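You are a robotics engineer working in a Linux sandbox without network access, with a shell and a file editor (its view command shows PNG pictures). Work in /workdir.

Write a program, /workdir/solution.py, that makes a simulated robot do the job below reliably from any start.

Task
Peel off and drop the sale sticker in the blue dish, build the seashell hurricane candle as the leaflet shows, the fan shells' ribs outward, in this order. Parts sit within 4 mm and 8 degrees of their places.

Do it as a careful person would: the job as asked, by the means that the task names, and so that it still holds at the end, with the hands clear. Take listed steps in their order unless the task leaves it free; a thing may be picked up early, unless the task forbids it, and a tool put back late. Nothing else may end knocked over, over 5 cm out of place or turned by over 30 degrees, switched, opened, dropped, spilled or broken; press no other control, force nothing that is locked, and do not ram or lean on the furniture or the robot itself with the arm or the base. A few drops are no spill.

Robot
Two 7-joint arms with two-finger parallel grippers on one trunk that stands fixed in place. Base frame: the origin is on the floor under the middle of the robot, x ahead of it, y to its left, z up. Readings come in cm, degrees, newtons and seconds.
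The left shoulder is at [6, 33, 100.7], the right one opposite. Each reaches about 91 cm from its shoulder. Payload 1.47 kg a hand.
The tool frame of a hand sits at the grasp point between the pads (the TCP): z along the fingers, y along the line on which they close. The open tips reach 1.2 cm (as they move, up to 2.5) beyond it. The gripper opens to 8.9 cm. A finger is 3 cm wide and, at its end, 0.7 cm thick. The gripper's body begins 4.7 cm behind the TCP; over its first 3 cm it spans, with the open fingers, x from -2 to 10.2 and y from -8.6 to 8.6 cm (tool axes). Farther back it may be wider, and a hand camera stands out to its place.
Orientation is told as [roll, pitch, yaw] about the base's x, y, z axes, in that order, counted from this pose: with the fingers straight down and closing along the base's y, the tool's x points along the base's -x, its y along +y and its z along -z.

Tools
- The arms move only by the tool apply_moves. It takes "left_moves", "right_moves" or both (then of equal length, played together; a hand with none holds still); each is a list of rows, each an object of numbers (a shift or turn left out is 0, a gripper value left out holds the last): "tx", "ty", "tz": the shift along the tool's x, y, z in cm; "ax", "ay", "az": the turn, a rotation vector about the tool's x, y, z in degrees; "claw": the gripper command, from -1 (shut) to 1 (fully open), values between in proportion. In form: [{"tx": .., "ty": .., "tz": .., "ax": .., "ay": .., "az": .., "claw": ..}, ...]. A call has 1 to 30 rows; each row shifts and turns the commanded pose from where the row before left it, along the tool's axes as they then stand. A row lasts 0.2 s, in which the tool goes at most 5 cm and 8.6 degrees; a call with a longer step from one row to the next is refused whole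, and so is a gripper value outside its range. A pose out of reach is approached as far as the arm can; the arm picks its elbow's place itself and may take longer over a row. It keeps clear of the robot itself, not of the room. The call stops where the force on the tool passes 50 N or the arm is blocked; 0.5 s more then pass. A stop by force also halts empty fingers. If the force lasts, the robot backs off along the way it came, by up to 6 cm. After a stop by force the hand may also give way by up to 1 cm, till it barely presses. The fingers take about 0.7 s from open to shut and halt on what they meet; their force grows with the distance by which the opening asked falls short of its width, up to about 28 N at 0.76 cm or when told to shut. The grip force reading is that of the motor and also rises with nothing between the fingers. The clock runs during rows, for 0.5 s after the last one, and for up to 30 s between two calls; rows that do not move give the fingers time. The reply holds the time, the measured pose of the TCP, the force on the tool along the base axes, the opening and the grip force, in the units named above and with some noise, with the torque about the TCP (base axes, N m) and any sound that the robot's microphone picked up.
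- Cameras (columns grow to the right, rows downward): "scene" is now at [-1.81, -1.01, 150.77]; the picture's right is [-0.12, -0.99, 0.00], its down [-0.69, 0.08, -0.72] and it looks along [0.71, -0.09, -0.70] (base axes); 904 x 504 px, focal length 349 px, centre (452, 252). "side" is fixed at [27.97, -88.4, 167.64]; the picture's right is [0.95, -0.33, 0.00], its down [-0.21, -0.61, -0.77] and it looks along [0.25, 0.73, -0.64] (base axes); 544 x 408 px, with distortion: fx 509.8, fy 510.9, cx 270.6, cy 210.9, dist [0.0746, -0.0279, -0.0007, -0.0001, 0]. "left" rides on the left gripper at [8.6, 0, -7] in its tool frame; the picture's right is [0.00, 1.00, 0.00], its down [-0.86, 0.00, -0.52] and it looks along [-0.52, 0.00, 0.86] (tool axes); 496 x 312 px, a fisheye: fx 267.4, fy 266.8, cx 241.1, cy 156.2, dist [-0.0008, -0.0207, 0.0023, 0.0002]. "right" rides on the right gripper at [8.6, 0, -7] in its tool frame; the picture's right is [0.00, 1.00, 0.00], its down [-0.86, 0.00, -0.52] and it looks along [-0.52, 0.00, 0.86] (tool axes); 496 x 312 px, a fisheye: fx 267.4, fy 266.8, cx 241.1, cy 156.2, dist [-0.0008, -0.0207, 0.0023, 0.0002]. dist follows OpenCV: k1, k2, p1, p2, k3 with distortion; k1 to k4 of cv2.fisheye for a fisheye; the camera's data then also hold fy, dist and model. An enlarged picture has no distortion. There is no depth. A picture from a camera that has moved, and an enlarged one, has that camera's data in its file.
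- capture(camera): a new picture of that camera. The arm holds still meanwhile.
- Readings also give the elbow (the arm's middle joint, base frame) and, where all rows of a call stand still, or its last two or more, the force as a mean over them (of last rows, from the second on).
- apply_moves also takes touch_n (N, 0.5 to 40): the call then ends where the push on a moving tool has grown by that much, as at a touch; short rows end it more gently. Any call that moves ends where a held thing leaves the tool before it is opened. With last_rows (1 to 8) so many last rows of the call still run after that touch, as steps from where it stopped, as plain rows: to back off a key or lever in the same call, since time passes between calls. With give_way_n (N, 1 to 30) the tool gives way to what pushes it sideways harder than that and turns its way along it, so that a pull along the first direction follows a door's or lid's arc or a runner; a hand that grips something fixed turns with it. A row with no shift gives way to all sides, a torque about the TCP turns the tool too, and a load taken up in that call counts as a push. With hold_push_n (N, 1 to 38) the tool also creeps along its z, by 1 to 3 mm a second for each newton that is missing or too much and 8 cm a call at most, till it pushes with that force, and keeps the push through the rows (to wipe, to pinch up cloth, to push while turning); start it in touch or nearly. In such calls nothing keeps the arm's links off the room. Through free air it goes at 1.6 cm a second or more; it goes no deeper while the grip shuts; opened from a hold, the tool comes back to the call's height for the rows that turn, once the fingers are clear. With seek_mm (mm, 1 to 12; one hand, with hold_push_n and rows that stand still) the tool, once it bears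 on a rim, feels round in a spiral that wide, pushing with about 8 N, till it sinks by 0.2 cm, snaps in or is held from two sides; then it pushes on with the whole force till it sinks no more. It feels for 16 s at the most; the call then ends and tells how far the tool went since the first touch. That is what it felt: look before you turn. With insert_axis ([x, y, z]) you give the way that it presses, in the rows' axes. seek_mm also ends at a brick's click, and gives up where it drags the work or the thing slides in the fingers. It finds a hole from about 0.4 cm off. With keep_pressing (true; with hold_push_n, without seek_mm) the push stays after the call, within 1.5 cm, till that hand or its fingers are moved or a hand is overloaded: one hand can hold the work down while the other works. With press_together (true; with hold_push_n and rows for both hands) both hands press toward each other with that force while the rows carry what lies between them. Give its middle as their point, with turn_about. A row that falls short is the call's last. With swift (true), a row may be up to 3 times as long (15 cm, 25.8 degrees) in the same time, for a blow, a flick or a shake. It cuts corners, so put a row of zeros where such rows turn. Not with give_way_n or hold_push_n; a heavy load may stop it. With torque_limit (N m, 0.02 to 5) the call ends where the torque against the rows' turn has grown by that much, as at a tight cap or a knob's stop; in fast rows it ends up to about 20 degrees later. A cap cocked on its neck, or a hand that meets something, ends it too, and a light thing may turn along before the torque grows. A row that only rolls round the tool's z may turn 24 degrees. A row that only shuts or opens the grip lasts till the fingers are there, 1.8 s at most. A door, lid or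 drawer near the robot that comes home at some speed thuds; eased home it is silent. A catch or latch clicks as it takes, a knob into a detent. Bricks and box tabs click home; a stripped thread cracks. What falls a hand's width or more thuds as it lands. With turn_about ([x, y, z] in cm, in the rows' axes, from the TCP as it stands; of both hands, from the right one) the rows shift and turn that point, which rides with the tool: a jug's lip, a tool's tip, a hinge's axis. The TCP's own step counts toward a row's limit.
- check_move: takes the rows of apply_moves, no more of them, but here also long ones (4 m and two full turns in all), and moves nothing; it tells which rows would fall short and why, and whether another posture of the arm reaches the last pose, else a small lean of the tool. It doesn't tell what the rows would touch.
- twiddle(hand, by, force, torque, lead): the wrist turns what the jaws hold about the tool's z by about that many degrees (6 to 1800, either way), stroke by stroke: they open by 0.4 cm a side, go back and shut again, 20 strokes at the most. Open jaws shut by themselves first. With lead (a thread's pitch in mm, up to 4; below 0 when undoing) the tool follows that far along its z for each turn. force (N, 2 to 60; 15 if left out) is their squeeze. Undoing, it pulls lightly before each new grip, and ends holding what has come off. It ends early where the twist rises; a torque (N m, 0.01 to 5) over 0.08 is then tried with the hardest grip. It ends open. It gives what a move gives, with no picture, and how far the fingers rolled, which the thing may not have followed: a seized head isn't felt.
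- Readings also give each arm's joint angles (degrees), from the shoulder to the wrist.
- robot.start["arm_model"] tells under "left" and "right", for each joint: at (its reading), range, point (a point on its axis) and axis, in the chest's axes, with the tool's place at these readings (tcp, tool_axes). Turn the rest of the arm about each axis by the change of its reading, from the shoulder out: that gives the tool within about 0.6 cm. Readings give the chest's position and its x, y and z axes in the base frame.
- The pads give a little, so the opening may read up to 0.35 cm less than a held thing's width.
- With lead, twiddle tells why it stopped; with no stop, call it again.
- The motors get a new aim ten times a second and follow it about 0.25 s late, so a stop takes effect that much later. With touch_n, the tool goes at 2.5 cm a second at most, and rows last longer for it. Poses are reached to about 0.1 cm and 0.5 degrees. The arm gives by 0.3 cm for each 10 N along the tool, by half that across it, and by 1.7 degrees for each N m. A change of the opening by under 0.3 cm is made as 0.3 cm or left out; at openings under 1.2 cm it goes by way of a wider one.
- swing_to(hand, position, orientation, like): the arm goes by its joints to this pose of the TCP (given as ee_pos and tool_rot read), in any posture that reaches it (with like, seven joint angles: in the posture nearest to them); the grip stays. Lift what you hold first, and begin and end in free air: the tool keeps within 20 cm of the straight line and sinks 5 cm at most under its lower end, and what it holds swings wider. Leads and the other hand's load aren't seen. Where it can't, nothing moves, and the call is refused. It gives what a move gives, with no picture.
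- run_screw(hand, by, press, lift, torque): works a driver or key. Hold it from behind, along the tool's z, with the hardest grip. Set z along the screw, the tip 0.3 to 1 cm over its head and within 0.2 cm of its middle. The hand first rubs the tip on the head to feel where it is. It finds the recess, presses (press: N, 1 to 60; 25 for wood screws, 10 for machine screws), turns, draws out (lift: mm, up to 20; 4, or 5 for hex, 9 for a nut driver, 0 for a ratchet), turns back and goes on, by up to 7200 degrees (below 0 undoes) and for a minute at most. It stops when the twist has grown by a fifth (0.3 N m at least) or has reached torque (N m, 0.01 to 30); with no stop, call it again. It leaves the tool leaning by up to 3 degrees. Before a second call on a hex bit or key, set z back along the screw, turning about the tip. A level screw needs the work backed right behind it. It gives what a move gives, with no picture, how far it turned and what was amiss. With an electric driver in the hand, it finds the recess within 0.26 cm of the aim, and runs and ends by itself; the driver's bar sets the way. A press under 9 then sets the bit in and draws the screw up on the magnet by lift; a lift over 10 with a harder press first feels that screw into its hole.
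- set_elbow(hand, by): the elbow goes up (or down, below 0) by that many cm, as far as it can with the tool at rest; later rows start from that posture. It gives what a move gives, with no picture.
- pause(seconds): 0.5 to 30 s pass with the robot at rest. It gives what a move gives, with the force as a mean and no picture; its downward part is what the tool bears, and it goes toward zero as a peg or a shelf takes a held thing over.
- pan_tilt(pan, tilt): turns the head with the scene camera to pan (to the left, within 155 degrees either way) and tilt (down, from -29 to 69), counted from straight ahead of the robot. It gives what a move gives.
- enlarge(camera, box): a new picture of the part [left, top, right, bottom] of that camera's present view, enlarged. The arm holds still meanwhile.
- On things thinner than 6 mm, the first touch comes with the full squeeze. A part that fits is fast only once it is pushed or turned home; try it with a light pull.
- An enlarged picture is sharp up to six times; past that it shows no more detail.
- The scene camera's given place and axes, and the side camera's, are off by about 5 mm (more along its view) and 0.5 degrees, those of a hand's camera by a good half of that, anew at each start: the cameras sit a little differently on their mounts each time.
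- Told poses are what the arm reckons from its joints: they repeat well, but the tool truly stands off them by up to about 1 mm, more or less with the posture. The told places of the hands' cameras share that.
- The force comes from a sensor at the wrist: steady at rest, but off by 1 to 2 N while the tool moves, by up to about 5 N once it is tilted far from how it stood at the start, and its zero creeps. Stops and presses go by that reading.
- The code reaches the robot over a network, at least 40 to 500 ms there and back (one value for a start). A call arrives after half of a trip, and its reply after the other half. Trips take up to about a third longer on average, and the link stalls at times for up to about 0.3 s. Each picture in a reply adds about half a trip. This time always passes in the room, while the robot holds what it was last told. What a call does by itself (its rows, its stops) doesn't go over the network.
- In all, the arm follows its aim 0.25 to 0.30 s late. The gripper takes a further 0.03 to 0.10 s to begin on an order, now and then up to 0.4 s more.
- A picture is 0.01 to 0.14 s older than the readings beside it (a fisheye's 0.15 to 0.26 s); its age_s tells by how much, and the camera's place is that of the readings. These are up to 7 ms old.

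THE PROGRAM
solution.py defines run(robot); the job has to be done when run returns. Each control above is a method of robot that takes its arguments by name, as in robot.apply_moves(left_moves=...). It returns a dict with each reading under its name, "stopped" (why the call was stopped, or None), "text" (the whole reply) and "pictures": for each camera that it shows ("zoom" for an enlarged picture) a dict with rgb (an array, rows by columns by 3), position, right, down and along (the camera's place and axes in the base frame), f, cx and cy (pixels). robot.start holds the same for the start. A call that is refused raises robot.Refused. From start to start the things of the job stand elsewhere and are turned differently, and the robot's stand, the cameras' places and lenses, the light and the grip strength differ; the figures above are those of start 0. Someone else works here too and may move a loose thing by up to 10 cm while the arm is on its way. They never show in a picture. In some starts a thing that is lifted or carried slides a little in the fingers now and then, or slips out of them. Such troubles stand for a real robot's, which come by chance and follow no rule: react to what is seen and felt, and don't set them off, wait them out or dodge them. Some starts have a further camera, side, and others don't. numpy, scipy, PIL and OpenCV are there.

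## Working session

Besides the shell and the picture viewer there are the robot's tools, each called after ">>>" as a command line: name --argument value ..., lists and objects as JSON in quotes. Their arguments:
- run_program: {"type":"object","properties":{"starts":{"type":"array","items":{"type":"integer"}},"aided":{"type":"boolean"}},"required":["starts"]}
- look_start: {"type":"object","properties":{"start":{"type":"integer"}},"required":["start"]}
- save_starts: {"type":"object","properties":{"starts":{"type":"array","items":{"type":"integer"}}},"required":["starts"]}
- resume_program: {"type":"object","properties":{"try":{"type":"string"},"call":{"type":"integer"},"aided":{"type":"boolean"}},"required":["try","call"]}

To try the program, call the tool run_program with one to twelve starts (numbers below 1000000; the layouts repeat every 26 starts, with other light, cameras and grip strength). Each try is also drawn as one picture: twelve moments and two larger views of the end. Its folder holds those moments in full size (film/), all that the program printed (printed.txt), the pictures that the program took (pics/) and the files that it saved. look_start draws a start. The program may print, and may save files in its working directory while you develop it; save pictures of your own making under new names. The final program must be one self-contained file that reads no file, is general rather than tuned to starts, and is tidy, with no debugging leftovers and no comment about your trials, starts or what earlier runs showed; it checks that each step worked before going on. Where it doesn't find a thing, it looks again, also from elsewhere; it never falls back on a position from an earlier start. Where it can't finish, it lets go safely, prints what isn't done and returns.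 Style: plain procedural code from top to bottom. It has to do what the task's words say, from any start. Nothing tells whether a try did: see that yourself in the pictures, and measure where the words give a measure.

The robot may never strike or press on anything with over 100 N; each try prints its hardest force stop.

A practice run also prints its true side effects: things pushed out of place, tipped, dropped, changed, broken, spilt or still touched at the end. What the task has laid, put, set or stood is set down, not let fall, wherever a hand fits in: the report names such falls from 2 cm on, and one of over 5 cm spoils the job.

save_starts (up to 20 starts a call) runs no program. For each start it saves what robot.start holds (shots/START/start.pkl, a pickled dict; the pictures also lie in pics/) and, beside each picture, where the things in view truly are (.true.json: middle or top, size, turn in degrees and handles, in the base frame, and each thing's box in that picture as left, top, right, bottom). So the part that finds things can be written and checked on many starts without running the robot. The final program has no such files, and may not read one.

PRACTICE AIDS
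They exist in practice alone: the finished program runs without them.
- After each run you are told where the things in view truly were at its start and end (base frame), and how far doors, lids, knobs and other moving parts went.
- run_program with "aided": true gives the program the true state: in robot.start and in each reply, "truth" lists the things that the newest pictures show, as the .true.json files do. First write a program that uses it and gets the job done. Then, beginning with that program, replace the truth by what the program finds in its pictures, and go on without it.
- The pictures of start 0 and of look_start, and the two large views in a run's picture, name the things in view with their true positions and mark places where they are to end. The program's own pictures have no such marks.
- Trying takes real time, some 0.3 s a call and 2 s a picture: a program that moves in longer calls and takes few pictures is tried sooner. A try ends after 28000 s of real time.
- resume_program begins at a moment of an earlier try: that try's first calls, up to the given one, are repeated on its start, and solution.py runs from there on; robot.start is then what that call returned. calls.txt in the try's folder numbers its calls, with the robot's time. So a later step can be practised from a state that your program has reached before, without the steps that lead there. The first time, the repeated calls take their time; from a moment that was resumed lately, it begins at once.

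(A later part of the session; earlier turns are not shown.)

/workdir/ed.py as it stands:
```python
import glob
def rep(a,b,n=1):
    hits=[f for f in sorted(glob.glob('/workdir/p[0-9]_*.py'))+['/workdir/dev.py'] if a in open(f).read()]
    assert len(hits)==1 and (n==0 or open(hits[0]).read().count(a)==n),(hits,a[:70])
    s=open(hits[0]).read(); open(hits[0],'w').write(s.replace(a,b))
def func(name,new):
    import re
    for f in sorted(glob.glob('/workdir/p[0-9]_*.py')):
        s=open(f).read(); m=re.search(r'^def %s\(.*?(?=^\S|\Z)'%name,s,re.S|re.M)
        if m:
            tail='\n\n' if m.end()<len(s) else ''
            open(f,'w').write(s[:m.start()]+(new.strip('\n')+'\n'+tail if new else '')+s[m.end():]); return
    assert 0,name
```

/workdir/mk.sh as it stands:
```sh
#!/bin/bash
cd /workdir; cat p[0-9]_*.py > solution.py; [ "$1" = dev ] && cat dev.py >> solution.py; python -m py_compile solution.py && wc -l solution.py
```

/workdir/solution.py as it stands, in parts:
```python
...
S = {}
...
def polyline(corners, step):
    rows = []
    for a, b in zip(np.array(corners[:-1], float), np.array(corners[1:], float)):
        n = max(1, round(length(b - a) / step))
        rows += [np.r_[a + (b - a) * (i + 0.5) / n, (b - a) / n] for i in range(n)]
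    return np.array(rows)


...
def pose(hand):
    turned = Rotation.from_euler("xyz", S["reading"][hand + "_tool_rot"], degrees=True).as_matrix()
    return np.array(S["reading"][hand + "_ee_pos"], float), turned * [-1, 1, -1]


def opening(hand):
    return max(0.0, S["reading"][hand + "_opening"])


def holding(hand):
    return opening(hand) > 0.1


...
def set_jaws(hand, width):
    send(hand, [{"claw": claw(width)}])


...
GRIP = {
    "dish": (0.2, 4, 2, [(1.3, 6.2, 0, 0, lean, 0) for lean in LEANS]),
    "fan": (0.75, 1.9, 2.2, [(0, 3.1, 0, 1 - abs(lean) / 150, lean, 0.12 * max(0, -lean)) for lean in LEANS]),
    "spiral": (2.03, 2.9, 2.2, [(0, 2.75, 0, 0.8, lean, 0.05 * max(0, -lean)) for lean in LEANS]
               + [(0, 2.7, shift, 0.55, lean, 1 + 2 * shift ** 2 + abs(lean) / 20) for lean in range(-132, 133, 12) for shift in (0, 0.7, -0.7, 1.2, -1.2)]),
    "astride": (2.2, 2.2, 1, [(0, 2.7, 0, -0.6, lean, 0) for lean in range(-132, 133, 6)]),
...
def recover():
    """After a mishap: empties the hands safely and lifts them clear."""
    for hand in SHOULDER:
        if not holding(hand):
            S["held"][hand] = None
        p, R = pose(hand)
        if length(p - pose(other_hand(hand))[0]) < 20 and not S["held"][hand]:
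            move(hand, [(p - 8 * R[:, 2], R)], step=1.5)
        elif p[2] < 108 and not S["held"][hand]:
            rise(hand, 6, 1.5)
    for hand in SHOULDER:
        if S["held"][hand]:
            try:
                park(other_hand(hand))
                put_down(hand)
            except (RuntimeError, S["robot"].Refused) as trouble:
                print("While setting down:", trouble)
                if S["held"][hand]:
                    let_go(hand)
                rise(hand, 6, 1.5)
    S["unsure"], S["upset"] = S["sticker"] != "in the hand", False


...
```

View /workdir/v/a.png

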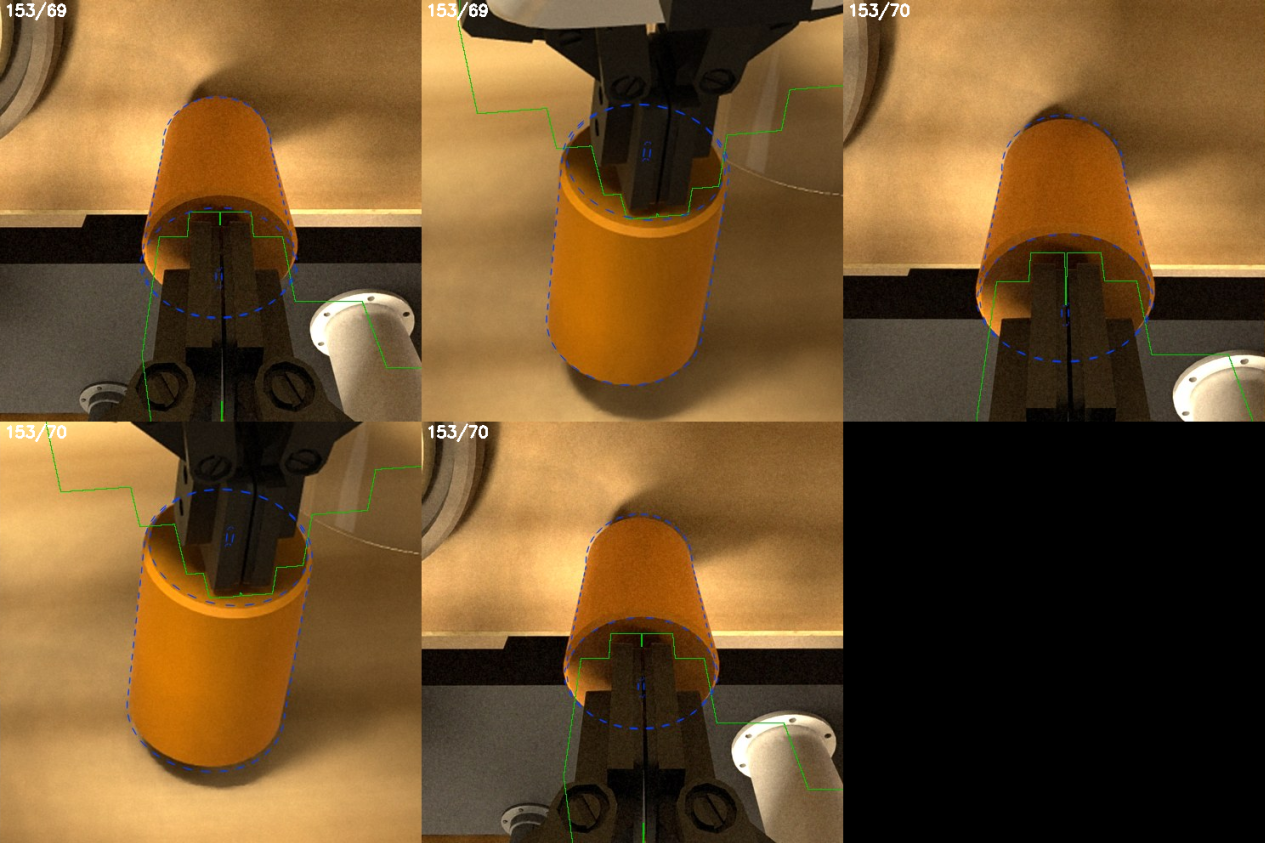

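```bash
cd /workdir && cat > e9.py <<'EOF'
from ed import *
rep('''def holding(hand):
    return opening(hand) > 0.1''','''def holding(hand):
    """Whether the load is still between the fingers; a candle's wick doesn't count."""
    return opening(hand) > (1 if S["held"][hand]["kind"] == "candle" else 0.1)''')
rep('''        if not holding(hand):
            S["held"][hand] = None
        p, R = pose(hand)''','''        if S["held"][hand] and not holding(hand):
            set_jaws(hand, GRIP[S["held"][hand]["kind"]][1])
            S["held"][hand] = None
        p, R = pose(hand)''')
EOF
python e9.py; grep -n "holding(" p*.py; cat p1_shapes.py; ./mk.sh; python -m pyflakes solution.py 2>&1 | head; grep -n "#" solution.py | grep -v "# -----" ; awk 'length>160' solution.py | wc -l
```

```text
p4_move.py:21:def holding(hand):
p4_move.py:99:        if stopped or S["held"][hand] and not holding(hand):
p7_job.py:65:    check(not stopped and holding(hand), f"the {kind} didn't come up: {stopped}")
p7_job.py:159:        check(holding(hand), f"the {goal['kind']} left the fingers")
p7_job.py:381:        if S["held"][hand] and not holding(hand):

# ---------------------------------------------------------------- outlines of the things
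# An outline is rows of (point, tangent) in the thing's own axes; the tangent's length is its weight.

def circle(x, y, z, r, n):
    u = heading(np.arange(n) * 360 / n)
    return np.hstack([u * r + [x, y, z], np.cross(UP, u) * 6.28 * r / n])


def polyline(corners, step):
    rows = []
    for a, b in zip(np.array(corners[:-1], float), np.array(corners[1:], float)):
        n = max(1, round(length(b - a) / step))
        rows += [np.r_[a + (b - a) * (i + 0.5) / n, (b - a) / n] for i in range(n)]
    return np.array(rows)


def rectangle(x0, x1, y0, y1, z, step):
    return polyline([(x0, y0, z), (x1, y0, z), (x1, y1, z), (x0, y1, z), (x0, y0, z)], step)


def wire(*parts):
    rows = np.vstack(parts)
    return lambda eye: (rows[None, :, :3], rows[None, :, 3:])


def lathe(profile, step, creases=(), belly=None):
    """Outline of a solid of revolution, given as (radius, height) corners, for eyes in its own axes."""
    sides = polyline([(r, 0, h) for r, h in profile], step)
    sides = np.repeat(sides[abs(sides[:, 5]) > 1e-6], 2, axis=0)
    hand = np.resize([1, -1], len(sides))
    rings = []
    for i in range(1, len(profile) - 1):
        (r0, h0), (r, h), (r1, h1) = profile[i - 1:i + 2]
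        n = max(6, round(6.28 * r / step))
        rings += [(r, h, 6.28 * (k + 0.5) / n, 6.28 * r / n, h - h0, r0 - r, h1 - h, r - r1, i in creases) for k in range(n)]
    r, h, angle, arc, out0, up0, out1, up1, crease = np.array(rings).T

    def outline(eye):
        v = unit(eye - [0, 0, profile[-1][1] / 2])
        across, along, phase = length(v[:, :2])[:, None] + 1e-6, v[:, 2:], np.arctan2(v[:, 1:2], v[:, :1])
        c = sides[:, 3] / sides[:, 5] * along / across
        a = np.hstack([hand * np.arccos(np.clip(c, -1, 1)), np.broadcast_to(angle, (len(v), len(r)))]) + phase
        front0, front1 = out0 * across * np.cos(angle) + up0 * along > 0, out1 * across * np.cos(angle) + up1 * along > 0
        shown = np.hstack([abs(c) < 1, np.where(crease > 0, front0 | front1, front0 ^ front1)])
        x, y, radius = np.cos(a), np.sin(a), np.r_[sides[:, 0], r]
        P = np.stack([x * radius, y * radius, np.broadcast_to(np.r_[sides[:, 2], h], a.shape)], -1)
        flare, around = np.r_[sides[:, 3], 0 * r], np.r_[0 * hand, arc]
        T = np.stack([x * flare - y * around, y * flare + x * around, np.broadcast_to(np.r_[sides[:, 5], 0 * r], a.shape)], -1)
        if belly:
            d = [0, 0, belly[1]] - P
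            depth = np.einsum("nki,ni->nk", d, v)
            shown &= (depth < 0.6) | ((d * d).sum(-1) - depth ** 2 > belly[0] ** 2)
        return P, T * shown[..., None]
    return outline


REVERSED = [1, 1, 1, -1, -1, -1]


def bed_outline():
    parts = [circle(0, 0, 1.2, 2.9, 36)]
    for k in range(4):
        parts.append(circle(*heading(45 + 90 * k)[:2] * 4.6, 1.2, 0.66, 12))
        slot = rectangle(4.135, 5.065, -0.865, 0.865, 1.2, 0.4)
        parts.append((slot.reshape(-1, 3) @ yawed(90 * k).T).reshape(-1, 6))
    return wire(circle(0, 0, 1.2, 5.89, 72), np.vstack(parts) * REVERSED)


def open_fingers_outline():
    one = np.vstack([polyline([(-1.43, 4.44, -2.37), (-1.43, 4.44, 0.83)], 0.2), polyline([(-1.2, 4.44, 1.03), (1, 4.44, 1.03)], 0.2),
                     polyline([(1.65, 4.69, 0.86), (1.65, 5.06, 0.86)], 0.06), polyline([(1.65, 5.09, 0.88), (1.65, 5.09, 0.08)], 0.1)])
    return wire(one, one * [1, -1, 1, 1, -1, 1] * REVERSED)


def beaker(radius, wall, height, step):
    """A clear vessel: a dark rim, and fainter sides and foot."""
    n = round(6.28 * radius / step)
    rings = wire(circle(0, 0, height, radius, n), circle(0, 0, height, radius - wall, n), circle(0, 0, 0, radius, n) * [1, 1, 1, .8, .8, .8])
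    sides = lathe([(0, 0), (radius, 0), (radius, height), (0, height)], step)

    def outline(eye):
        (P, T), count = sides(eye), 2 * round(height / step)
        return [np.concatenate([a[:, :count], np.repeat(b, len(eye), 0)], 1) for a, b in zip((P, T), rings(eye))]
    return outline


def fan_outline():
    """The blade's rim and the peg; the bulge of the ribbed side (+x) shows only from the side."""
    half = [(0.8, 1.96), (1.75, 2.6), (1.89, 2.95), (1.68, 3.63), (0.95, 4.19), (0, 4.35)]
    rim = polyline([(-0.28, y, h) for y, h in half + [(-y, h) for y, h in half[-2::-1]]], 0.3)
    bulge = polyline([(0.6 - 0.18 * y * y, y, 3) for y in np.linspace(-1.75, 1.75, 7)], 0.3)
    posts = [polyline([(x, y, 0), (x, y, 1.6)], 0.4) for x in (-0.4, 0.4) for y in (-0.8, 0.8)]
    peg = np.vstack(posts + [rectangle(-0.4, 0.4, -0.8, 0.8, 0, 0.4)])
    rows, outward = np.vstack([rim, bulge, peg]), unit(np.cross(rim[:, 3:], [1, 0, 0]))

    def outline(eye):
        v = unit(eye - [0, 0, 2.6])
        points = np.repeat(rows[None, :, :3], len(v), 0)
        points[:, :len(rim), 0] += 0.3 * np.clip(-10 * (v @ outward.T) * v[:, :1], 0, 1)
        in_front = (peg[:, 0] * v[:, :1] > 0) & (abs(peg[:, 0]) > 0.39) | (peg[:, 1] * v[:, 1:2] > 0) & (abs(peg[:, 1]) > 0.79)
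        weight = np.hstack([np.ones((len(v), len(rim))), np.repeat(np.clip(1.3 - 2.5 * abs(v[:, :1]), 0, 1), len(bulge), 1), 0.6 * in_front])
        return points, rows[:, 3:] * weight[..., None]
    return outline


RACK_HOLES = [np.array([1.5, 12.7 + 5.6 * k, 0]) for k in range(4)]
OUTLINE = {
    "bed": bed_outline(),
    "base": lathe([(0, -1.15), (7.5, -1.15), (7.5, 0.4), (0, 0.4)], 0.8, creases=(2,)),
    "fingers": open_fingers_outline(),
    "board": wire(rectangle(-11.2, 11.2, -32.9, 32.9, 0, 2) * [1, 1, 1, .3, .3, .3], polyline([(9, 10.3, 1), (-1, 10.3, 1), (-1, 31.9, 1), (9, 31.9, 1)], 1.5) * [1, 1, 1, .4, .4, .4],
                  *[circle(x, y, 1, 0.66, 12) for x, y, _ in RACK_HOLES]),
    "spiral": lathe([(0, 0), (0.57, 0.12), (0.58, 1.6), (1.02, 2.6), (0.92, 3.3), (0, 5.6)], 0.4, creases=(2,), belly=(0.95, 2.8)),
    "candle": lathe([(0, 0), (2.22, 0), (2.22, 6.72), (2.1, 6.85), (0.08, 6.85), (0.08, 7.5), (0, 7.5)], 0.5, creases=(3,)),
    "fan": fan_outline(),
    "glass": beaker(2.77, 0.23, 6.2, 0.6),
    "chimney": beaker(6.36, 0.22, 12, 1),
}

1710 solution.py
python3.13: No module named pyflakes
79:# An outline is rows of (point, tangent) in the thing's own axes; the tangent's length is its weight.
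346:# A body is a stack of discs (x, y, height, radius) in the thing's own axes.
1086:# Per kind: the width between the pads, the opening to come and go with, the height needed for a straight way in
1087:# or out, and the variants: (sideways place and height of the grip on the thing, shift across the pad, depth of
1088:# the fingertips past it, lean, cost). Each variant is tried with the camera on every side of the thing.
1257:# PLAY: how far a held thing is apt to slide down in the fingers, and to swing about three axes.
1258:# HOVER: the heights over its seat at which it is looked at on the way down.
1
```

```bash
cd /workdir && cat > e9.py <<'EOF'
from ed import *
rep('''* [1, 1, 1, .3, .3, .3], polyline([(9, 10.3, 1)''','''* [1, 1, 1, .3, .3, .3],
                  polyline([(9, 10.3, 1)''')
EOF
python e9.py; ./mk.sh; awk 'length>160' solution.py | wc -l; grep -c "_log\|truth\|pickle\|imwrite\|open(" solution.py; python - <<'EOF'
import ast,builtins
src=open('/workdir/solution.py').read(); t=ast.parse(src)
top={n.name for n in t.body if isinstance(n,ast.FunctionDef)}|{x.id for n in t.body if isinstance(n,ast.Assign) for x in ast.walk(n.targets[0]) if isinstance(x,ast.Name)}
used={n.id for n in ast.walk(t) if isinstance(n,ast.Name) and isinstance(n.ctx,ast.Load)}
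print('unused',top-used)
stored={n.id for n in ast.walk(t) if isinstance(n,ast.Name) and isinstance(n.ctx,ast.Store)}|{a.arg for n in ast.walk(t) if isinstance(n,ast.arguments) for a in n.args+[n.vararg,n.kwarg] if a}|{n.name for n in ast.walk(t) if isinstance(n,(ast.FunctionDef,ast.ExceptHandler))}|{a.asname or a.name for n in ast.walk(t) if isinstance(n,(ast.Import,ast.ImportFrom)) for a in n.names}
print('undefined',used-stored-set(dir(builtins)))
EOF
md5sum solution.py; cp solution.py final_v1.py
```

```text
1711 solution.py
0
0
unused {'run'}
undefined set()
164f7975caaf906d19236815fbcda695  solution.py
```

>>> run_program --starts '[147,148,150,151,154,156,164,168,172,181]'

```text
start 147: the program ran to its end; ended at 792 s after 599 calls; force stops 0; side effects: none; picture: runs/029_start147/film.png
truly, at the start (base frame, cm): sale sticker middle [64.1, -18.6, 97.9], turned -179.0 degrees; blue dish middle [47.6, 21.6, 93.2], turned 98.0 degrees; wax bed middle [50.3, -8.1, 93.4], turned 71.0 degrees; pink fan shell middle [61.2, 28.5, 94.4], turned -90.0 degrees; brown spiral shell middle [64.9, 31.3, 95.0], turned -42.0 degrees; pink fan shell middle [61.2, 22.9, 94.4], turned -90.0 degrees; brown spiral shell middle [70.8, 20.7, 93.8], turned 59.0 degrees; pink fan shell middle [61.2, 17.3, 94.4], turned -90.0 degrees; brown spiral shell middle [55.3, 17.3, 95.0], turned -90.0 degrees; pink fan shell middle [61.2, 11.7, 94.4], turned -90.0 degrees; brown spiral shell middle [47.6, 34.0, 93.8], turned 59.0 degrees; small glass middle [64.2, -21.6, 95.3], turned -179.0 degrees; tall orange candle middle [46.8, 13.0, 95.9], turned -90.0 degrees; glass chimney middle [52.5, -35.4, 98.0], turned 101.0 degrees; project board middle [53.8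, -1.0, 92.1], turned -90.0 degrees; wax pouring pitcher middle [54.0, 47.0, 99.1], turned -130.0 degrees
truly, at the end (base frame, cm): sale sticker middle [47.0, 21.0, 92.9], turned 156.0 degrees; blue dish middle [47.6, 21.6, 93.2], turned 98.0 degrees; wax bed middle [50.2, -8.1, 93.4], turned 70.0 degrees; pink fan shell middle [51.9, -3.6, 95.6], turned 160.0 degrees; brown spiral shell middle [52.1, -12.3, 96.2], turned -17.0 degrees; pink fan shell middle [45.8, -6.5, 95.6], turned -110.0 degrees; brown spiral shell middle [46.1, -10.0, 96.2], turned -52.0 degrees; pink fan shell middle [54.6, -9.7, 95.6], turned 69.0 degrees; brown spiral shell middle [54.4, -6.2, 96.2], turned -156.0 degrees; pink fan shell middle [48.6, -12.5, 95.6], turned -21.0 degrees; brown spiral shell middle [48.3, -3.8, 96.2], turned -171.0 degrees; small glass middle [50.3, -8.1, 96.5], turned 174.0 degrees; tall orange candle middle [50.2, -7.9, 97.8], turned -5.0 degrees; glass chimney middle [50.3, -8.1, 99.4], turned 170.0 degrees; wax pouring pitcher middle [54.0, 47.0, 99.1], turned -130.0 degrees; trivet middle [54.0, 47.0, 91.9], turned -90.0 degrees
truly, parts that move: kitchen scale tare button slides from 0 (shut) to 2 (open) mm: -0 at the start, -0 to -0 on the way, -0 at the end
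The sticker is in the dish and the hurricane candle is built.

start 148: the program ran to its end; ended at 865 s after 535 calls; force stops 0; side effects: none; picture: runs/029_start148/film.png
truly, at the start (base frame, cm): sale sticker middle [69.7, -19.8, 97.9], turned 83.0 degrees; blue dish middle [51.1, 23.7, 93.2], turned 135.0 degrees; wax bed middle [58.8, -1.0, 93.4], turned -90.0 degrees; pink fan shell middle [66.2, 28.5, 94.4], turned -90.0 degrees; brown spiral shell middle [60.3, 28.5, 95.0], turned -90.0 degrees; pink fan shell middle [66.2, 22.9, 94.4], turned -90.0 degrees; brown spiral shell middle [72.8, 17.1, 93.8], turned 27.0 degrees; pink fan shell middle [66.2, 17.3, 94.4], turned -90.0 degrees; brown spiral shell middle [60.3, 17.3, 95.0], turned -90.0 degrees; pink fan shell middle [66.2, 11.7, 94.4], turned -90.0 degrees; brown spiral shell middle [60.3, 11.7, 95.0], turned -90.0 degrees; small glass middle [66.7, -19.4, 95.3], turned 83.0 degrees; tall orange candle middle [51.8, 13.0, 95.9], turned -90.0 degrees; glass chimney middle [54.3, -31.5, 98.2], turned -176.0 degrees; project board middle [58.8, -1.0, 92.1], turned -90.0 degrees
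truly, at the end (base frame, cm): sale sticker middle [51.3, 23.0, 92.9], turned 180.0 degrees; blue dish middle [51.1, 23.7, 93.2], turned 135.0 degrees; wax bed middle [59.0, -1.1, 93.4], turned -91.0 degrees; pink fan shell middle [63.7, -1.2, 95.6], turned 89.0 degrees; brown spiral shell middle [55.7, -4.4, 96.2], turned -137.0 degrees; pink fan shell middle [59.0, -5.8, 95.6], turned -1.0 degrees; brown spiral shell middle [62.1, -4.4, 96.2], turned 147.0 degrees; pink fan shell middle [54.2, -1.1, 95.6], turned -91.0 degrees; brown spiral shell middle [62.4, 2.1, 96.2], turned -135.0 degrees; pink fan shell middle [59.2, 3.7, 95.6], turned 179.0 degrees; brown spiral shell middle [55.9, 2.2, 96.2], turned 89.0 degrees; small glass middle [59.1, -1.1, 96.5], turned -60.0 degrees; tall orange candle middle [59.0, -1.0, 97.8], turned -151.0 degrees; glass chimney middle [59.0, -1.2, 99.4], turned -178.0 degrees; wax pouring pitcher middle [59.0, 47.0, 99.1], turned -130.0 degrees; kettle switch middle [50.4, 69.2, 94.8], turned to 0.0 degrees (shut 0.0, open 14.0)
truly, parts that move: kettle switch turns from 0 (shut) to 14 (open) degrees: 0 at the start, 0 to 0 on the way, 0 at the end; kitchen scale tare button slides from 0 (shut) to 2 (open) mm: -0 at the start, -0 to -0 on the way, -0 at the end
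The sticker is in the dish and the hurricane candle is built.

start 150: the program ran to its end; ended at 618 s after 519 calls; force stops 0; side effects: none; picture: runs/029_start150/film.png
truly, at the start (base frame, cm): sale sticker middle [49.4, -16.4, 97.9], turned -123.0 degrees; blue dish middle [52.9, 29.9, 93.2], turned -178.0 degrees; wax bed middle [58.8, -1.0, 93.4], turned -90.0 degrees; pink fan shell middle [66.2, 28.5, 94.4], turned -90.0 degrees; brown spiral shell middle [65.3, 35.2, 93.8], turned -116.0 degrees; pink fan shell middle [66.2, 22.9, 94.4], turned -90.0 degrees; brown spiral shell middle [60.3, 22.9, 95.0], turned -90.0 degrees; pink fan shell middle [66.2, 17.3, 94.4], turned -90.0 degrees; brown spiral shell middle [60.3, 17.3, 95.0], turned -90.0 degrees; pink fan shell middle [66.2, 11.7, 94.4], turned -90.0 degrees; brown spiral shell middle [60.3, 11.7, 95.0], turned -90.0 degrees; small glass middle [51.9, -18.1, 95.3], turned -123.0 degrees; tall orange candle middle [67.9, -17.3, 95.9], turned -152.0 degrees; glass chimney middle [63.9, -36.4, 97.9], turned -165.0 degrees; project board middle [58.8, -1.0, 92.1], turned -90.0 degrees
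truly, at the end (base frame, cm): sale sticker middle [53.0, 29.3, 92.9], turned -180.0 degrees; blue dish middle [52.8, 29.9, 93.2], turned -178.0 degrees; wax bed middle [58.8, -1.1, 93.4], turned -89.0 degrees; pink fan shell middle [58.7, 3.6, 95.6], turned -179.0 degrees; brown spiral shell middle [55.6, -4.5, 96.2], turned -159.0 degrees; pink fan shell middle [63.5, -1.0, 95.6], turned 91.0 degrees; brown spiral shell middle [61.9, 2.3, 96.2], turned -179.0 degrees; pink fan shell middle [54.0, -1.3, 95.6], turned -89.0 degrees; brown spiral shell middle [62.0, -4.2, 96.2], turned -148.0 degrees; pink fan shell middle [58.9, -5.7, 95.6], turned 1.0 degrees; brown spiral shell middle [55.4, 2.0, 96.2], turned 78.0 degrees; small glass middle [58.8, -1.1, 96.5], turned -178.0 degrees; tall orange candle middle [58.8, -1.1, 97.8], turned 118.0 degrees; glass chimney middle [58.7, -1.2, 99.4], turned -149.0 degrees; wax pouring pitcher middle [59.0, 47.0, 99.1], turned -130.0 degrees; kettle switch middle [50.4, 69.2, 94.8], turned to 0.0 degrees (shut 0.0, open 14.0)
truly, parts that move: kettle switch turns from 0 (shut) to 14 (open) degrees: 0 at the start, 0 to 0 on the way, 0 at the end; kitchen scale tare button slides from 0 (shut) to 2 (open) mm: -0 at the start, -0 to -0 on the way, -0 at the end
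The sticker is in the dish and the hurricane candle is built.

start 151: the program ran to its end; ended at 1114 s after 647 calls; force stops 0; side effects: none; picture: runs/029_start151/film.png
truly, at the start (base frame, cm): sale sticker middle [53.5, -33.6, 97.9], turned 46.0 degrees; blue dish middle [51.1, 19.0, 93.2], turned -103.0 degrees; wax bed middle [55.8, -14.0, 93.4], turned 176.0 degrees; pink fan shell middle [66.3, 20.6, 94.4], turned -89.0 degrees; brown spiral shell middle [69.8, 20.7, 95.0], turned -38.0 degrees; pink fan shell middle [66.4, 15.0, 94.4], turned -89.0 degrees; brown spiral shell middle [74.4, 8.8, 93.8], turned -81.0 degrees; pink fan shell middle [66.5, 9.4, 94.4], turned -89.0 degrees; brown spiral shell middle [55.5, 9.8, 95.0], turned 105.0 degrees; pink fan shell middle [66.5, 3.8, 94.4], turned -89.0 degrees; brown spiral shell middle [70.0, 6.8, 95.0], turned -123.0 degrees; small glass middle [51.3, -31.5, 95.3], turned 46.0 degrees; tall orange candle middle [52.1, 4.9, 95.9], turned -89.0 degrees; glass chimney middle [64.3, -37.7, 98.2], turned -98.0 degrees; wax pouring pitcher middle [59.0, 37.0, 99.1], turned -130.0 degrees; project board middle [59.3, -9.0, 92.1], turned -89.0 degrees
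truly, at the end (base frame, cm): sale sticker middle [50.5, 18.3, 92.9], turned 165.0 degrees; blue dish middle [51.0, 19.0, 93.2], turned -103.0 degrees; wax bed middle [55.6, -13.9, 93.4], turned 174.0 degrees; pink fan shell middle [55.0, -18.6, 95.6], turned -4.0 degrees; brown spiral shell middle [52.6, -10.3, 96.2], turned -15.0 degrees; pink fan shell middle [50.8, -13.5, 95.6], turned -96.0 degrees; brown spiral shell middle [51.9, -16.8, 96.2], turned -118.0 degrees; pink fan shell middle [56.1, -9.2, 95.6], turned 174.0 degrees; brown spiral shell middle [58.4, -17.4, 96.2], turned 113.0 degrees; pink fan shell middle [60.5, -14.4, 95.6], turned 84.0 degrees; brown spiral shell middle [59.1, -11.0, 96.2], turned -173.0 degrees; small glass middle [55.6, -13.9, 96.5], turned -24.0 degrees; tall orange candle middle [55.6, -14.0, 97.8], turned -171.0 degrees; glass chimney middle [55.5, -13.9, 99.4], turned -103.0 degrees; kettle switch middle [50.4, 59.2, 94.8], turned to 0.0 degrees (shut 0.0, open 14.0); wax pouring pitcher middle [59.0, 37.0, 99.1], turned -130.0 degrees
truly, parts that move: kettle switch turns from 0 (shut) to 14 (open) degrees: 0 at the start, 0 to 0 on the way, 0 at the end; kitchen scale tare button slides from 0 (shut) to 2 (open) mm: -0 at the start, -0 to -0 on the way, -0 at the end
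The sticker is in the dish and the hurricane candle is built.

start 154: the program ran to its end; ended at 714 s after 508 calls; force stops 0; side effects: none; picture: runs/029_start154/film.png
truly, at the start (base frame, cm): sale sticker middle [48.3, -32.2, 97.9], turned 110.0 degrees; blue dish middle [47.3, 19.3, 93.2], turned 75.0 degrees; wax bed middle [55.6, -12.0, 93.4], turned 55.0 degrees; pink fan shell middle [61.2, 18.5, 94.4], turned -90.0 degrees; brown spiral shell middle [56.3, 24.7, 93.8], turned 155.0 degrees; pink fan shell middle [61.2, 12.9, 94.4], turned -90.0 degrees; brown spiral shell middle [55.3, 12.9, 95.0], turned -90.0 degrees; pink fan shell middle [61.2, 7.3, 94.4], turned -90.0 degrees; brown spiral shell middle [66.2, 11.5, 93.8], turned 5.0 degrees; pink fan shell middle [61.2, 1.7, 94.4], turned -90.0 degrees; brown spiral shell middle [50.5, -25.5, 95.0], turned 166.0 degrees; small glass middle [45.5, -33.2, 95.3], turned 110.0 degrees; tall orange candle middle [46.8, 3.0, 95.9], turned -90.0 degrees; glass chimney middle [57.3, -36.5, 98.2], turned -90.0 degrees; project board middle [53.8, -11.0, 92.1], turned -90.0 degrees; wax pouring pitcher middle [54.0, 37.0, 99.1], turned -130.0 degrees
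truly, at the end (base frame, cm): sale sticker middle [47.3, 18.7, 92.9], turned 179.0 degrees; blue dish middle [47.3, 19.3, 93.2], turned 75.0 degrees; wax bed middle [55.6, -12.1, 93.4], turned 55.0 degrees; pink fan shell middle [58.3, -8.2, 95.6], turned 145.0 degrees; brown spiral shell middle [54.9, -7.5, 96.2], turned -104.0 degrees; pink fan shell middle [51.7, -9.4, 95.6], turned -125.0 degrees; brown spiral shell middle [56.5, -16.6, 96.2], turned -96.0 degrees; pink fan shell middle [59.4, -14.8, 95.6], turned 54.0 degrees; brown spiral shell middle [51.1, -12.9, 96.2], turned -76.0 degrees; pink fan shell middle [52.9, -16.0, 95.6], turned -35.0 degrees; brown spiral shell middle [60.1, -11.3, 96.2], turned 162.0 degrees; small glass middle [55.6, -12.0, 96.5], turned -123.0 degrees; tall orange candle middle [55.4, -12.0, 97.8], turned 41.0 degrees; glass chimney middle [55.6, -12.0, 99.4], turned -20.0 degrees; kettle switch middle [45.4, 59.2, 94.8], turned to 0.0 degrees (shut 0.0, open 14.0); wax pouring pitcher middle [54.0, 37.0, 99.1], turned -130.0 degrees
truly, parts that move: kettle switch turns from 0 (shut) to 14 (open) degrees: 0 at the start, 0 to 0 on the way, 0 at the end; kitchen scale tare button slides from 0 (shut) to 2 (open) mm: -0 at the start, -0 to -0 on the way, -0 at the end
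The sticker is in the dish and the hurricane candle is built.

start 156: the program ran to its end; ended at 650 s after 511 calls; force stops 0; side effects: none; picture: runs/029_start156/film.png
truly, at the start (base frame, cm): sale sticker middle [42.2, -21.3, 97.9], turned -132.0 degrees; blue dish middle [45.6, 27.4, 93.1], turned 4.0 degrees; wax bed middle [53.8, -6.0, 93.4], turned -90.0 degrees; pink fan shell middle [61.2, 23.5, 94.4], turned -90.0 degrees; brown spiral shell middle [54.6, 29.1, 93.8], turned -178.0 degrees; pink fan shell middle [61.2, 17.9, 94.4], turned -90.0 degrees; brown spiral shell middle [68.1, 13.8, 93.8], turned -176.0 degrees; pink fan shell middle [61.2, 12.3, 94.4], turned -90.0 degrees; brown spiral shell middle [51.8, 14.0, 95.0], turned -135.0 degrees; pink fan shell middle [61.2, 6.7, 94.4], turned -90.0 degrees; brown spiral shell middle [50.7, 19.4, 95.0], turned -113.0 degrees; small glass middle [44.4, -23.3, 95.3], turned -132.0 degrees; tall orange candle middle [46.8, 8.0, 95.9], turned -90.0 degrees; glass chimney middle [60.5, -40.6, 97.8], turned -64.0 degrees; project board middle [53.8, -6.0, 92.1], turned -90.0 degrees; wax pouring pitcher middle [54.0, 42.0, 99.1], turned -130.0 degrees
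truly, at the end (base frame, cm): sale sticker middle [46.5, 28.4, 92.4], turned -131.0 degrees; blue dish middle [45.6, 27.4, 93.1], turned 4.0 degrees; wax bed middle [53.8, -6.0, 93.4], turned -90.0 degrees; pink fan shell middle [49.0, -6.0, 95.6], turned -90.0 degrees; brown spiral shell middle [57.0, -9.3, 96.2], turned -43.0 degrees; pink fan shell middle [53.8, -10.7, 95.6], turned 0.0 degrees; brown spiral shell middle [50.5, -9.3, 96.2], turned 138.0 degrees; pink fan shell middle [53.7, -1.3, 95.6], turned -180.0 degrees; brown spiral shell middle [50.5, -2.8, 96.2], turned 76.0 degrees; pink fan shell middle [58.5, -6.1, 95.6], turned 90.0 degrees; brown spiral shell middle [57.1, -2.7, 96.2], turned 142.0 degrees; small glass middle [53.8, -5.9, 96.5], turned -73.0 degrees; tall orange candle middle [53.9, -6.1, 97.8], turned -165.0 degrees; glass chimney middle [53.7, -6.1, 99.4], turned -19.0 degrees; wax pouring pitcher middle [54.0, 42.0, 99.1], turned -130.0 degrees; kettle switch middle [45.3, 64.3, 94.8], turned to 0.0 degrees (shut 0.0, open 14.0)
truly, parts that move: kettle switch turns from 0 (shut) to 14 (open) degrees: 0 at the start, 0 to 0 on the way, 0 at the end; kitchen scale tare button slides from 0 (shut) to 2 (open) mm: -0 at the start, -0 to -0 on the way, -0 at the end
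The sticker is in the dish and the hurricane candle is built.

start 164: the program ran to its end; ended at 2384 s after 1252 calls; force stops 0; side effects: none; picture: runs/029_start164/film.png
truly, at the start (base frame, cm): sale sticker middle [49.4, -22.7, 97.9], turned 171.0 degrees; blue dish middle [42.2, 15.2, 93.2], turned -90.0 degrees; wax bed middle [48.8, -11.0, 93.4], turned -90.0 degrees; pink fan shell middle [56.2, 18.5, 94.4], turned -90.0 degrees; brown spiral shell middle [51.1, 21.7, 95.0], turned -141.0 degrees; pink fan shell middle [56.2, 12.9, 94.4], turned -90.0 degrees; brown spiral shell middle [59.8, 10.3, 93.4], turned 24.0 degrees; pink fan shell middle [56.2, 7.3, 94.4], turned -90.0 degrees; brown spiral shell middle [44.4, 8.2, 95.0], turned 12.0 degrees; pink fan shell middle [56.2, 1.7, 94.4], turned -90.0 degrees; brown spiral shell middle [62.9, 5.9, 92.0], turned 91.0 degrees; small glass middle [48.9, -25.7, 95.3], turned 171.0 degrees; tall orange candle middle [41.8, 3.0, 95.9], turned -90.0 degrees; glass chimney middle [54.2, -47.0, 97.8], turned -49.0 degrees; wax pouring pitcher middle [49.0, 37.0, 99.1], turned -130.0 degrees; project board middle [48.8, -11.0, 92.1], turned -90.0 degrees
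truly, at the end (base frame, cm): sale sticker middle [42.0, 14.5, 92.9], turned 180.0 degrees; blue dish middle [42.2, 15.2, 93.2], turned -90.0 degrees; wax bed middle [48.8, -11.0, 93.4], turned -91.0 degrees; pink fan shell middle [48.9, -6.2, 95.6], turned 179.0 degrees; brown spiral shell middle [45.6, -7.7, 96.2], turned 81.0 degrees; pink fan shell middle [48.7, -15.7, 95.6], turned 0.0 degrees; brown spiral shell middle [51.9, -14.2, 96.2], turned 77.0 degrees; pink fan shell middle [44.0, -10.8, 95.6], turned -91.0 degrees; brown spiral shell middle [52.1, -7.7, 96.2], turned 57.0 degrees; pink fan shell middle [53.6, -11.1, 95.6], turned 89.0 degrees; brown spiral shell middle [45.5, -14.2, 96.2], turned 110.0 degrees; small glass middle [48.8, -10.9, 96.5], turned -136.0 degrees; tall orange candle middle [48.6, -10.9, 97.8], turned 84.0 degrees; glass chimney middle [48.8, -11.0, 99.4], turned -62.0 degrees; kettle switch middle [40.4, 59.2, 94.8], turned to 0.0 degrees (shut 0.0, open 14.0); wax pouring pitcher middle [49.0, 37.0, 99.1], turned -130.0 degrees
truly, parts that move: kettle lid turns from 0 (shut) to 82 (open) degrees: -0 at the start, -0 to -0 on the way, -0 at the end; kettle switch turns from 0 (shut) to 14 (open) degrees: 0 at the start, 0 to 0 on the way, 0 at the end; kitchen scale tare button slides from 0 (shut) to 2 (open) mm: -0 at the start, -0 to -0 on the way, -0 at the end; right hot plate heat dial turns from 210 (shut) to 0 (open) degrees: 210 at the start, 210 to 210 on the way, 210 at the end
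Trouble: a spiral wasn't found
Trouble: the right hand stopped on its way: stopped in row 4 (right hand): the held thing left the tool; the commanded pose is now the measured one
Trouble: the fingers didn't get round the candle
The sticker is in the dish and the hurricane candle is built.

start 168: the program ran to its end; ended at 883 s after 641 calls; force stops 0; side effects: none; picture: runs/029_start168/film.png
truly, at the start (base frame, cm): sale sticker middle [47.4, -39.6, 97.9], turned -76.0 degrees; blue dish middle [50.7, 8.5, 93.2], turned 95.0 degrees; wax bed middle [58.8, -16.0, 93.4], turned -90.0 degrees; pink fan shell middle [66.2, 13.5, 94.4], turned -90.0 degrees; brown spiral shell middle [64.4, 19.7, 93.8], turned -32.0 degrees; pink fan shell middle [66.2, 7.9, 94.4], turned -90.0 degrees; brown spiral shell middle [72.9, 8.7, 92.0], turned 90.0 degrees; pink fan shell middle [66.2, 2.3, 94.4], turned -90.0 degrees; brown spiral shell middle [57.0, -1.8, 95.0], turned -25.0 degrees; pink fan shell middle [66.2, -3.3, 94.4], turned -90.0 degrees; brown spiral shell middle [72.6, 2.8, 93.8], turned -83.0 degrees; small glass middle [50.3, -38.8, 95.3], turned -76.0 degrees; tall orange candle middle [51.8, -2.0, 95.9], turned -90.0 degrees; glass chimney middle [65.4, -48.5, 98.0], turned -166.0 degrees; kettle lid middle [60.1, 59.4, 112.5], turned to -0.0 degrees (shut 0.0, open 82.0); kettle switch middle [50.4, 54.2, 94.8], turned to 0.0 degrees (shut 0.0, open 14.0)
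truly, at the end (base frame, cm): sale sticker middle [50.7, 8.0, 92.9], turned -176.0 degrees; blue dish middle [50.6, 8.5, 93.2], turned 96.0 degrees; wax bed middle [58.5, -16.1, 93.4], turned -90.0 degrees; pink fan shell middle [58.5, -11.4, 95.6], turned 180.0 degrees; brown spiral shell middle [55.3, -19.3, 96.2], turned -9.0 degrees; pink fan shell middle [53.8, -16.1, 95.6], turned -90.0 degrees; brown spiral shell middle [55.3, -12.8, 96.2], turned -57.0 degrees; pink fan shell middle [58.5, -20.8, 95.6], turned -1.0 degrees; brown spiral shell middle [61.7, -19.4, 96.2], turned 19.0 degrees; pink fan shell middle [63.2, -16.2, 95.6], turned 90.0 degrees; brown spiral shell middle [61.8, -12.8, 96.2], turned -98.0 degrees; small glass middle [58.6, -16.1, 96.5], turned -162.0 degrees; tall orange candle middle [58.5, -16.2, 97.8], turned -165.0 degrees; glass chimney middle [58.5, -16.2, 99.4], turned -165.0 degrees; kettle switch middle [50.4, 54.2, 94.8], turned to 0.0 degrees (shut 0.0, open 14.0); kettle lid middle [60.1, 59.4, 112.5], turned to -0.0 degrees (shut 0.0, open 82.0)
truly, parts that move: kettle lid turns from 0 (shut) to 82 (open) degrees: -0 at the start, -0 to -0 on the way, -0 at the end; kettle switch turns from 0 (shut) to 14 (open) degrees: 0 at the start, 0 to 0 on the way, 0 at the end; kitchen scale tare button slides from 0 (shut) to 2 (open) mm: -0 at the start, -0 to -0 on the way, -0 at the end
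The sticker is in the dish and the hurricane candle is built.

start 172: the program ran to its end; ended at 933 s after 580 calls; force stops 0; side effects: none; picture: runs/029_start172/film.png
truly, at the start (base frame, cm): sale sticker middle [45.2, -26.7, 97.9], turned 164.0 degrees; blue dish middle [45.2, 20.6, 93.2], turned -88.0 degrees; wax bed middle [53.8, -6.0, 93.4], turned -90.0 degrees; pink fan shell middle [61.2, 23.5, 94.4], turned -90.0 degrees; brown spiral shell middle [67.5, 22.6, 93.6], turned -90.0 degrees; pink fan shell middle [61.2, 17.9, 94.4], turned -90.0 degrees; brown spiral shell middle [46.0, 28.2, 93.8], turned -112.0 degrees; pink fan shell middle [61.2, 12.3, 94.4], turned -90.0 degrees; brown spiral shell middle [43.7, 9.4, 95.0], turned -157.0 degrees; pink fan shell middle [61.2, 6.7, 94.4], turned -90.0 degrees; brown spiral shell middle [50.0, 10.0, 95.0], turned 58.0 degrees; small glass middle [44.4, -29.6, 95.3], turned 164.0 degrees; tall orange candle middle [67.7, 15.3, 94.7], turned 54.0 degrees; glass chimney middle [57.8, -40.7, 98.0], turned 91.0 degrees; project board middle [53.8, -6.0, 92.1], turned -90.0 degrees; wax pouring pitcher middle [54.0, 42.0, 99.1], turned -130.0 degrees
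truly, at the end (base frame, cm): sale sticker middle [45.3, 19.9, 92.9], turned -179.0 degrees; blue dish middle [45.1, 20.6, 93.2], turned -88.0 degrees; wax bed middle [53.7, -6.1, 93.4], turned -89.0 degrees; pink fan shell middle [48.9, -6.3, 95.6], turned -89.0 degrees; brown spiral shell middle [57.0, -9.3, 96.2], turned 46.0 degrees; pink fan shell middle [53.5, -1.4, 95.6], turned -178.0 degrees; brown spiral shell middle [50.5, -9.4, 96.2], turned 100.0 degrees; pink fan shell middle [53.8, -10.9, 95.6], turned 1.0 degrees; brown spiral shell middle [50.3, -3.0, 96.2], turned 70.0 degrees; pink fan shell middle [58.4, -6.0, 95.6], turned 91.0 degrees; brown spiral shell middle [56.9, -2.8, 96.2], turned 13.0 degrees; small glass middle [53.6, -6.2, 96.5], turned -168.0 degrees; tall orange candle middle [53.5, -6.2, 97.8], turned -109.0 degrees; glass chimney middle [53.6, -6.2, 99.4], turned 106.0 degrees; wax pouring pitcher middle [54.0, 42.0, 99.1], turned -130.0 degrees; kettle switch middle [45.4, 64.2, 94.8], turned to 0.0 degrees (shut 0.0, open 14.0)
truly, parts that move: kettle switch turns from 0 (shut) to 14 (open) degrees: 0 at the start, 0 to 0 on the way, 0 at the end; kitchen scale tare button slides from 0 (shut) to 2 (open) mm: -0 at the start, -0 to -0 on the way, -0 at the end
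The sticker is in the dish and the hurricane candle is built.

start 181: the program ran to its end; ended at 913 s after 596 calls; force stops 0; side effects: none; picture: runs/029_start181/film.png
truly, at the start (base frame, cm): sale sticker middle [47.3, -26.1, 97.9], turned -137.0 degrees; blue dish middle [51.9, 19.0, 93.2], turned -150.0 degrees; wax bed middle [58.8, -11.0, 93.4], turned -90.0 degrees; pink fan shell middle [66.2, 18.5, 94.4], turned -90.0 degrees; brown spiral shell middle [65.5, 23.0, 93.8], turned -25.0 degrees; pink fan shell middle [66.2, 12.9, 94.4], turned -90.0 degrees; brown spiral shell middle [73.5, 11.8, 92.0], turned -90.0 degrees; pink fan shell middle [66.2, 7.3, 94.4], turned -90.0 degrees; brown spiral shell middle [56.8, 7.8, 95.0], turned 3.0 degrees; pink fan shell middle [66.2, 1.7, 94.4], turned -90.0 degrees; brown spiral shell middle [50.5, 7.9, 95.0], turned 172.0 degrees; small glass middle [49.4, -28.3, 95.3], turned -137.0 degrees; tall orange candle middle [51.8, 3.0, 95.9], turned -90.0 degrees; glass chimney middle [64.7, -36.8, 98.2], turned 145.0 degrees; wax pouring pitcher middle [59.0, 37.0, 99.1], turned -130.0 degrees; project board middle [58.8, -11.0, 92.1], turned -90.0 degrees
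truly, at the end (base frame, cm): sale sticker middle [51.6, 18.3, 92.9], turned 161.0 degrees; blue dish middle [51.9, 19.0, 93.2], turned -150.0 degrees; wax bed middle [58.6, -11.0, 93.4], turned -91.0 degrees; pink fan shell middle [53.9, -10.9, 95.6], turned -91.0 degrees; brown spiral shell middle [55.4, -7.6, 96.2], turned 110.0 degrees; pink fan shell middle [58.7, -6.3, 95.6], turned 180.0 degrees; brown spiral shell middle [55.2, -14.1, 96.2], turned 102.0 degrees; pink fan shell middle [58.5, -15.7, 95.6], turned 0.0 degrees; brown spiral shell middle [61.7, -14.3, 96.2], turned 31.0 degrees; pink fan shell middle [63.3, -11.0, 95.6], turned 89.0 degrees; brown spiral shell middle [62.0, -7.9, 96.2], turned 6.0 degrees; small glass middle [58.7, -11.0, 96.5], turned 118.0 degrees; tall orange candle middle [58.7, -11.0, 97.8], turned -168.0 degrees; glass chimney middle [58.6, -11.0, 99.4], turned 143.0 degrees; kettle switch middle [50.4, 59.2, 94.8], turned to 0.0 degrees (shut 0.0, open 14.0); wax pouring pitcher middle [59.0, 37.0, 99.1], turned -130.0 degrees
truly, parts that move: kettle switch turns from 0 (shut) to 14 (open) degrees: 0 at the start, 0 to 0 on the way, 0 at the end; kitchen scale tare button slides from 0 (shut) to 2 (open) mm: -0 at the start, -0 to -0 on the way, -0 at the end
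The sticker is in the dish and the hurricane candle is built.
```

```bash
cd /workdir && md5sum solution.py final_v1.py runs/029_start164/solution.py && cat > t38.py <<'EOF'
import numpy as np
# bed(x,y,yaw), fans(x,y,yaw), spirals(x,y), glass, candle, chimney, sticker, dish: true end positions from run 029
R={147:((50.2,-8.1,70),[(51.9,-3.6,160),(45.8,-6.5,-110),(54.6,-9.7,69),(48.6,-12.5,-21)],[(52.1,-12.3),(46.1,-10.0),(54.4,-6.2),(48.3,-3.8)],(50.3,-8.1),(50.2,-7.9),(50.3,-8.1),(47.0,21.0),(47.6,21.6)),
148:((59.0,-1.1,-91),[(63.7,-1.2,89),(59.0,-5.8,-1),(54.2,-1.1,-91),(59.2,3.7,179)],[(55.7,-4.4),(62.1,-4.4),(62.4,2.1),(55.9,2.2)],(59.1,-1.1),(59.0,-1.0),(59.0,-1.2),(51.3,23.0),(51.1,23.7)),
150:((58.8,-1.1,-89),[(58.7,3.6,-179),(63.5,-1.0,91),(54.0,-1.3,-89),(58.9,-5.7,1)],[(55.6,-4.5),(61.9,2.3),(62.0,-4.2),(55.4,2.0)],(58.8,-1.1),(58.8,-1.1),(58.7,-1.2),(53.0,29.3),(52.8,29.9)),
151:((55.6,-13.9,174),[(55.0,-18.6,-4),(50.8,-13.5,-96),(56.1,-9.2,174),(60.5,-14.4,84)],[(52.6,-10.3),(51.9,-16.8),(58.4,-17.4),(59.1,-11.0)],(55.6,-13.9),(55.6,-14.0),(55.5,-13.9),(50.5,18.3),(51.0,19.0)),
154:((55.6,-12.1,55),[(58.3,-8.2,145),(51.7,-9.4,-125),(59.4,-14.8,54),(52.9,-16.0,-35)],[(54.9,-7.5),(56.5,-16.6),(51.1,-12.9),(60.1,-11.3)],(55.6,-12.0),(55.4,-12.0),(55.6,-12.0),(47.3,18.7),(47.3,19.3)),
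156:((53.8,-6.0,-90),[(49.0,-6.0,-90),(53.8,-10.7,0),(53.7,-1.3,-180),(58.5,-6.1,90)],[(57.0,-9.3),(50.5,-9.3),(50.5,-2.8),(57.1,-2.7)],(53.8,-5.9),(53.9,-6.1),(53.7,-6.1),(46.5,28.4),(45.6,27.4)),
164:((48.8,-11.0,-91),[(48.9,-6.2,179),(48.7,-15.7,0),(44.0,-10.8,-91),(53.6,-11.1,89)],[(45.6,-7.7),(51.9,-14.2),(52.1,-7.7),(45.5,-14.2)],(48.8,-10.9),(48.6,-10.9),(48.8,-11.0),(42.0,14.5),(42.2,15.2)),
168:((58.5,-16.1,-90),[(58.5,-11.4,180),(53.8,-16.1,-90),(58.5,-20.8,-1),(63.2,-16.2,90)],[(55.3,-19.3),(55.3,-12.8),(61.7,-19.4),(61.8,-12.8)],(58.6,-16.1),(58.5,-16.2),(58.5,-16.2),(50.7,8.0),(50.6,8.5)),
172:((53.7,-6.1,-89),[(48.9,-6.3,-89),(53.5,-1.4,-178),(53.8,-10.9,1),(58.4,-6.0,91)],[(57.0,-9.3),(50.5,-9.4),(50.3,-3.0),(56.9,-2.8)],(53.6,-6.2),(53.5,-6.2),(53.6,-6.2),(45.3,19.9),(45.1,20.6)),
181:((58.6,-11.0,-91),[(53.9,-10.9,-91),(58.7,-6.3,180),(58.5,-15.7,0),(63.3,-11.0,89)],[(55.4,-7.6),(55.2,-14.1),(61.7,-14.3),(62.0,-7.9)],(58.7,-11.0),(58.7,-11.0),(58.6,-11.0),(51.6,18.3),(51.9,19.0))}
h=lambda a:np.stack([np.cos(np.radians(a)),np.sin(np.radians(a))],-1); n=np.linalg.norm
for s,(b,F,P,g,c,ch,st,d) in R.items():
    B=np.array(b[:2]); A=b[2]+90*np.arange(4)
    f=[(n(B+4.7*h(A)-x[:2],axis=1),x[2]) for x in F]
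    print(s,'fan %.2f turn %d'%(max(e.min() for e,_ in f),max(abs((y-90-A[e.argmin()]+180)%360-180) for e,y in f)),'spiral %.2f'%max(n(B+4.6*h(A+45)-x,axis=1).min() for x in P),'glass %.2f candle %.2f chimney %.2f'%tuple(n(B-x) for x in(g,c,ch)),'sticker %.1f'%n(np.subtract(st,d)))
EOF
python t38.py; ls runs/029_start164/film; wc -l runs/029_start164/calls.txt; ls runs/029_start164/pics | wc -l
```

```text
164f7975caaf906d19236815fbcda695  solution.py
164f7975caaf906d19236815fbcda695  final_v1.py
164f7975caaf906d19236815fbcda695  runs/029_start164/solution.py
147 fan 0.12 turn 1 spiral 0.14 glass 0.10 candle 0.20 chimney 0.10 sticker 0.8
148 fan 0.16 turn 0 spiral 0.10 glass 0.10 candle 0.10 chimney 0.10 sticker 0.7
150 fan 0.16 turn 0 spiral 0.14 glass 0.00 candle 0.00 chimney 0.14 sticker 0.6
151 fan 0.23 turn 2 spiral 0.13 glass 0.00 candle 0.10 chimney 0.10 sticker 0.9
154 fan 0.05 turn 1 spiral 0.12 glass 0.10 candle 0.22 chimney 0.10 sticker 0.6
156 fan 0.10 turn 0 spiral 0.07 glass 0.10 candle 0.14 chimney 0.14 sticker 1.3
164 fan 0.16 turn 1 spiral 0.14 glass 0.10 candle 0.22 chimney 0.00 sticker 0.7
168 fan 0.10 turn 1 spiral 0.07 glass 0.10 candle 0.10 chimney 0.10 sticker 0.5
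172 fan 0.16 turn 1 spiral 0.13 glass 0.14 candle 0.22 chimney 0.14 sticker 0.7
181 fan 0.08 turn 1 spiral 0.13 glass 0.10 candle 0.10 chimney 0.00 sticker 0.8
00_0s.png
01_57s.png
02_158s.png
03_223s.png
04_364s.png
05_588s.png
06_905s.png
07_1187s.png
08_1461s.png
09_1679s.png
10_2014s.png
11_2384s.png
1252 runs/029_start164/calls.txt
780
```

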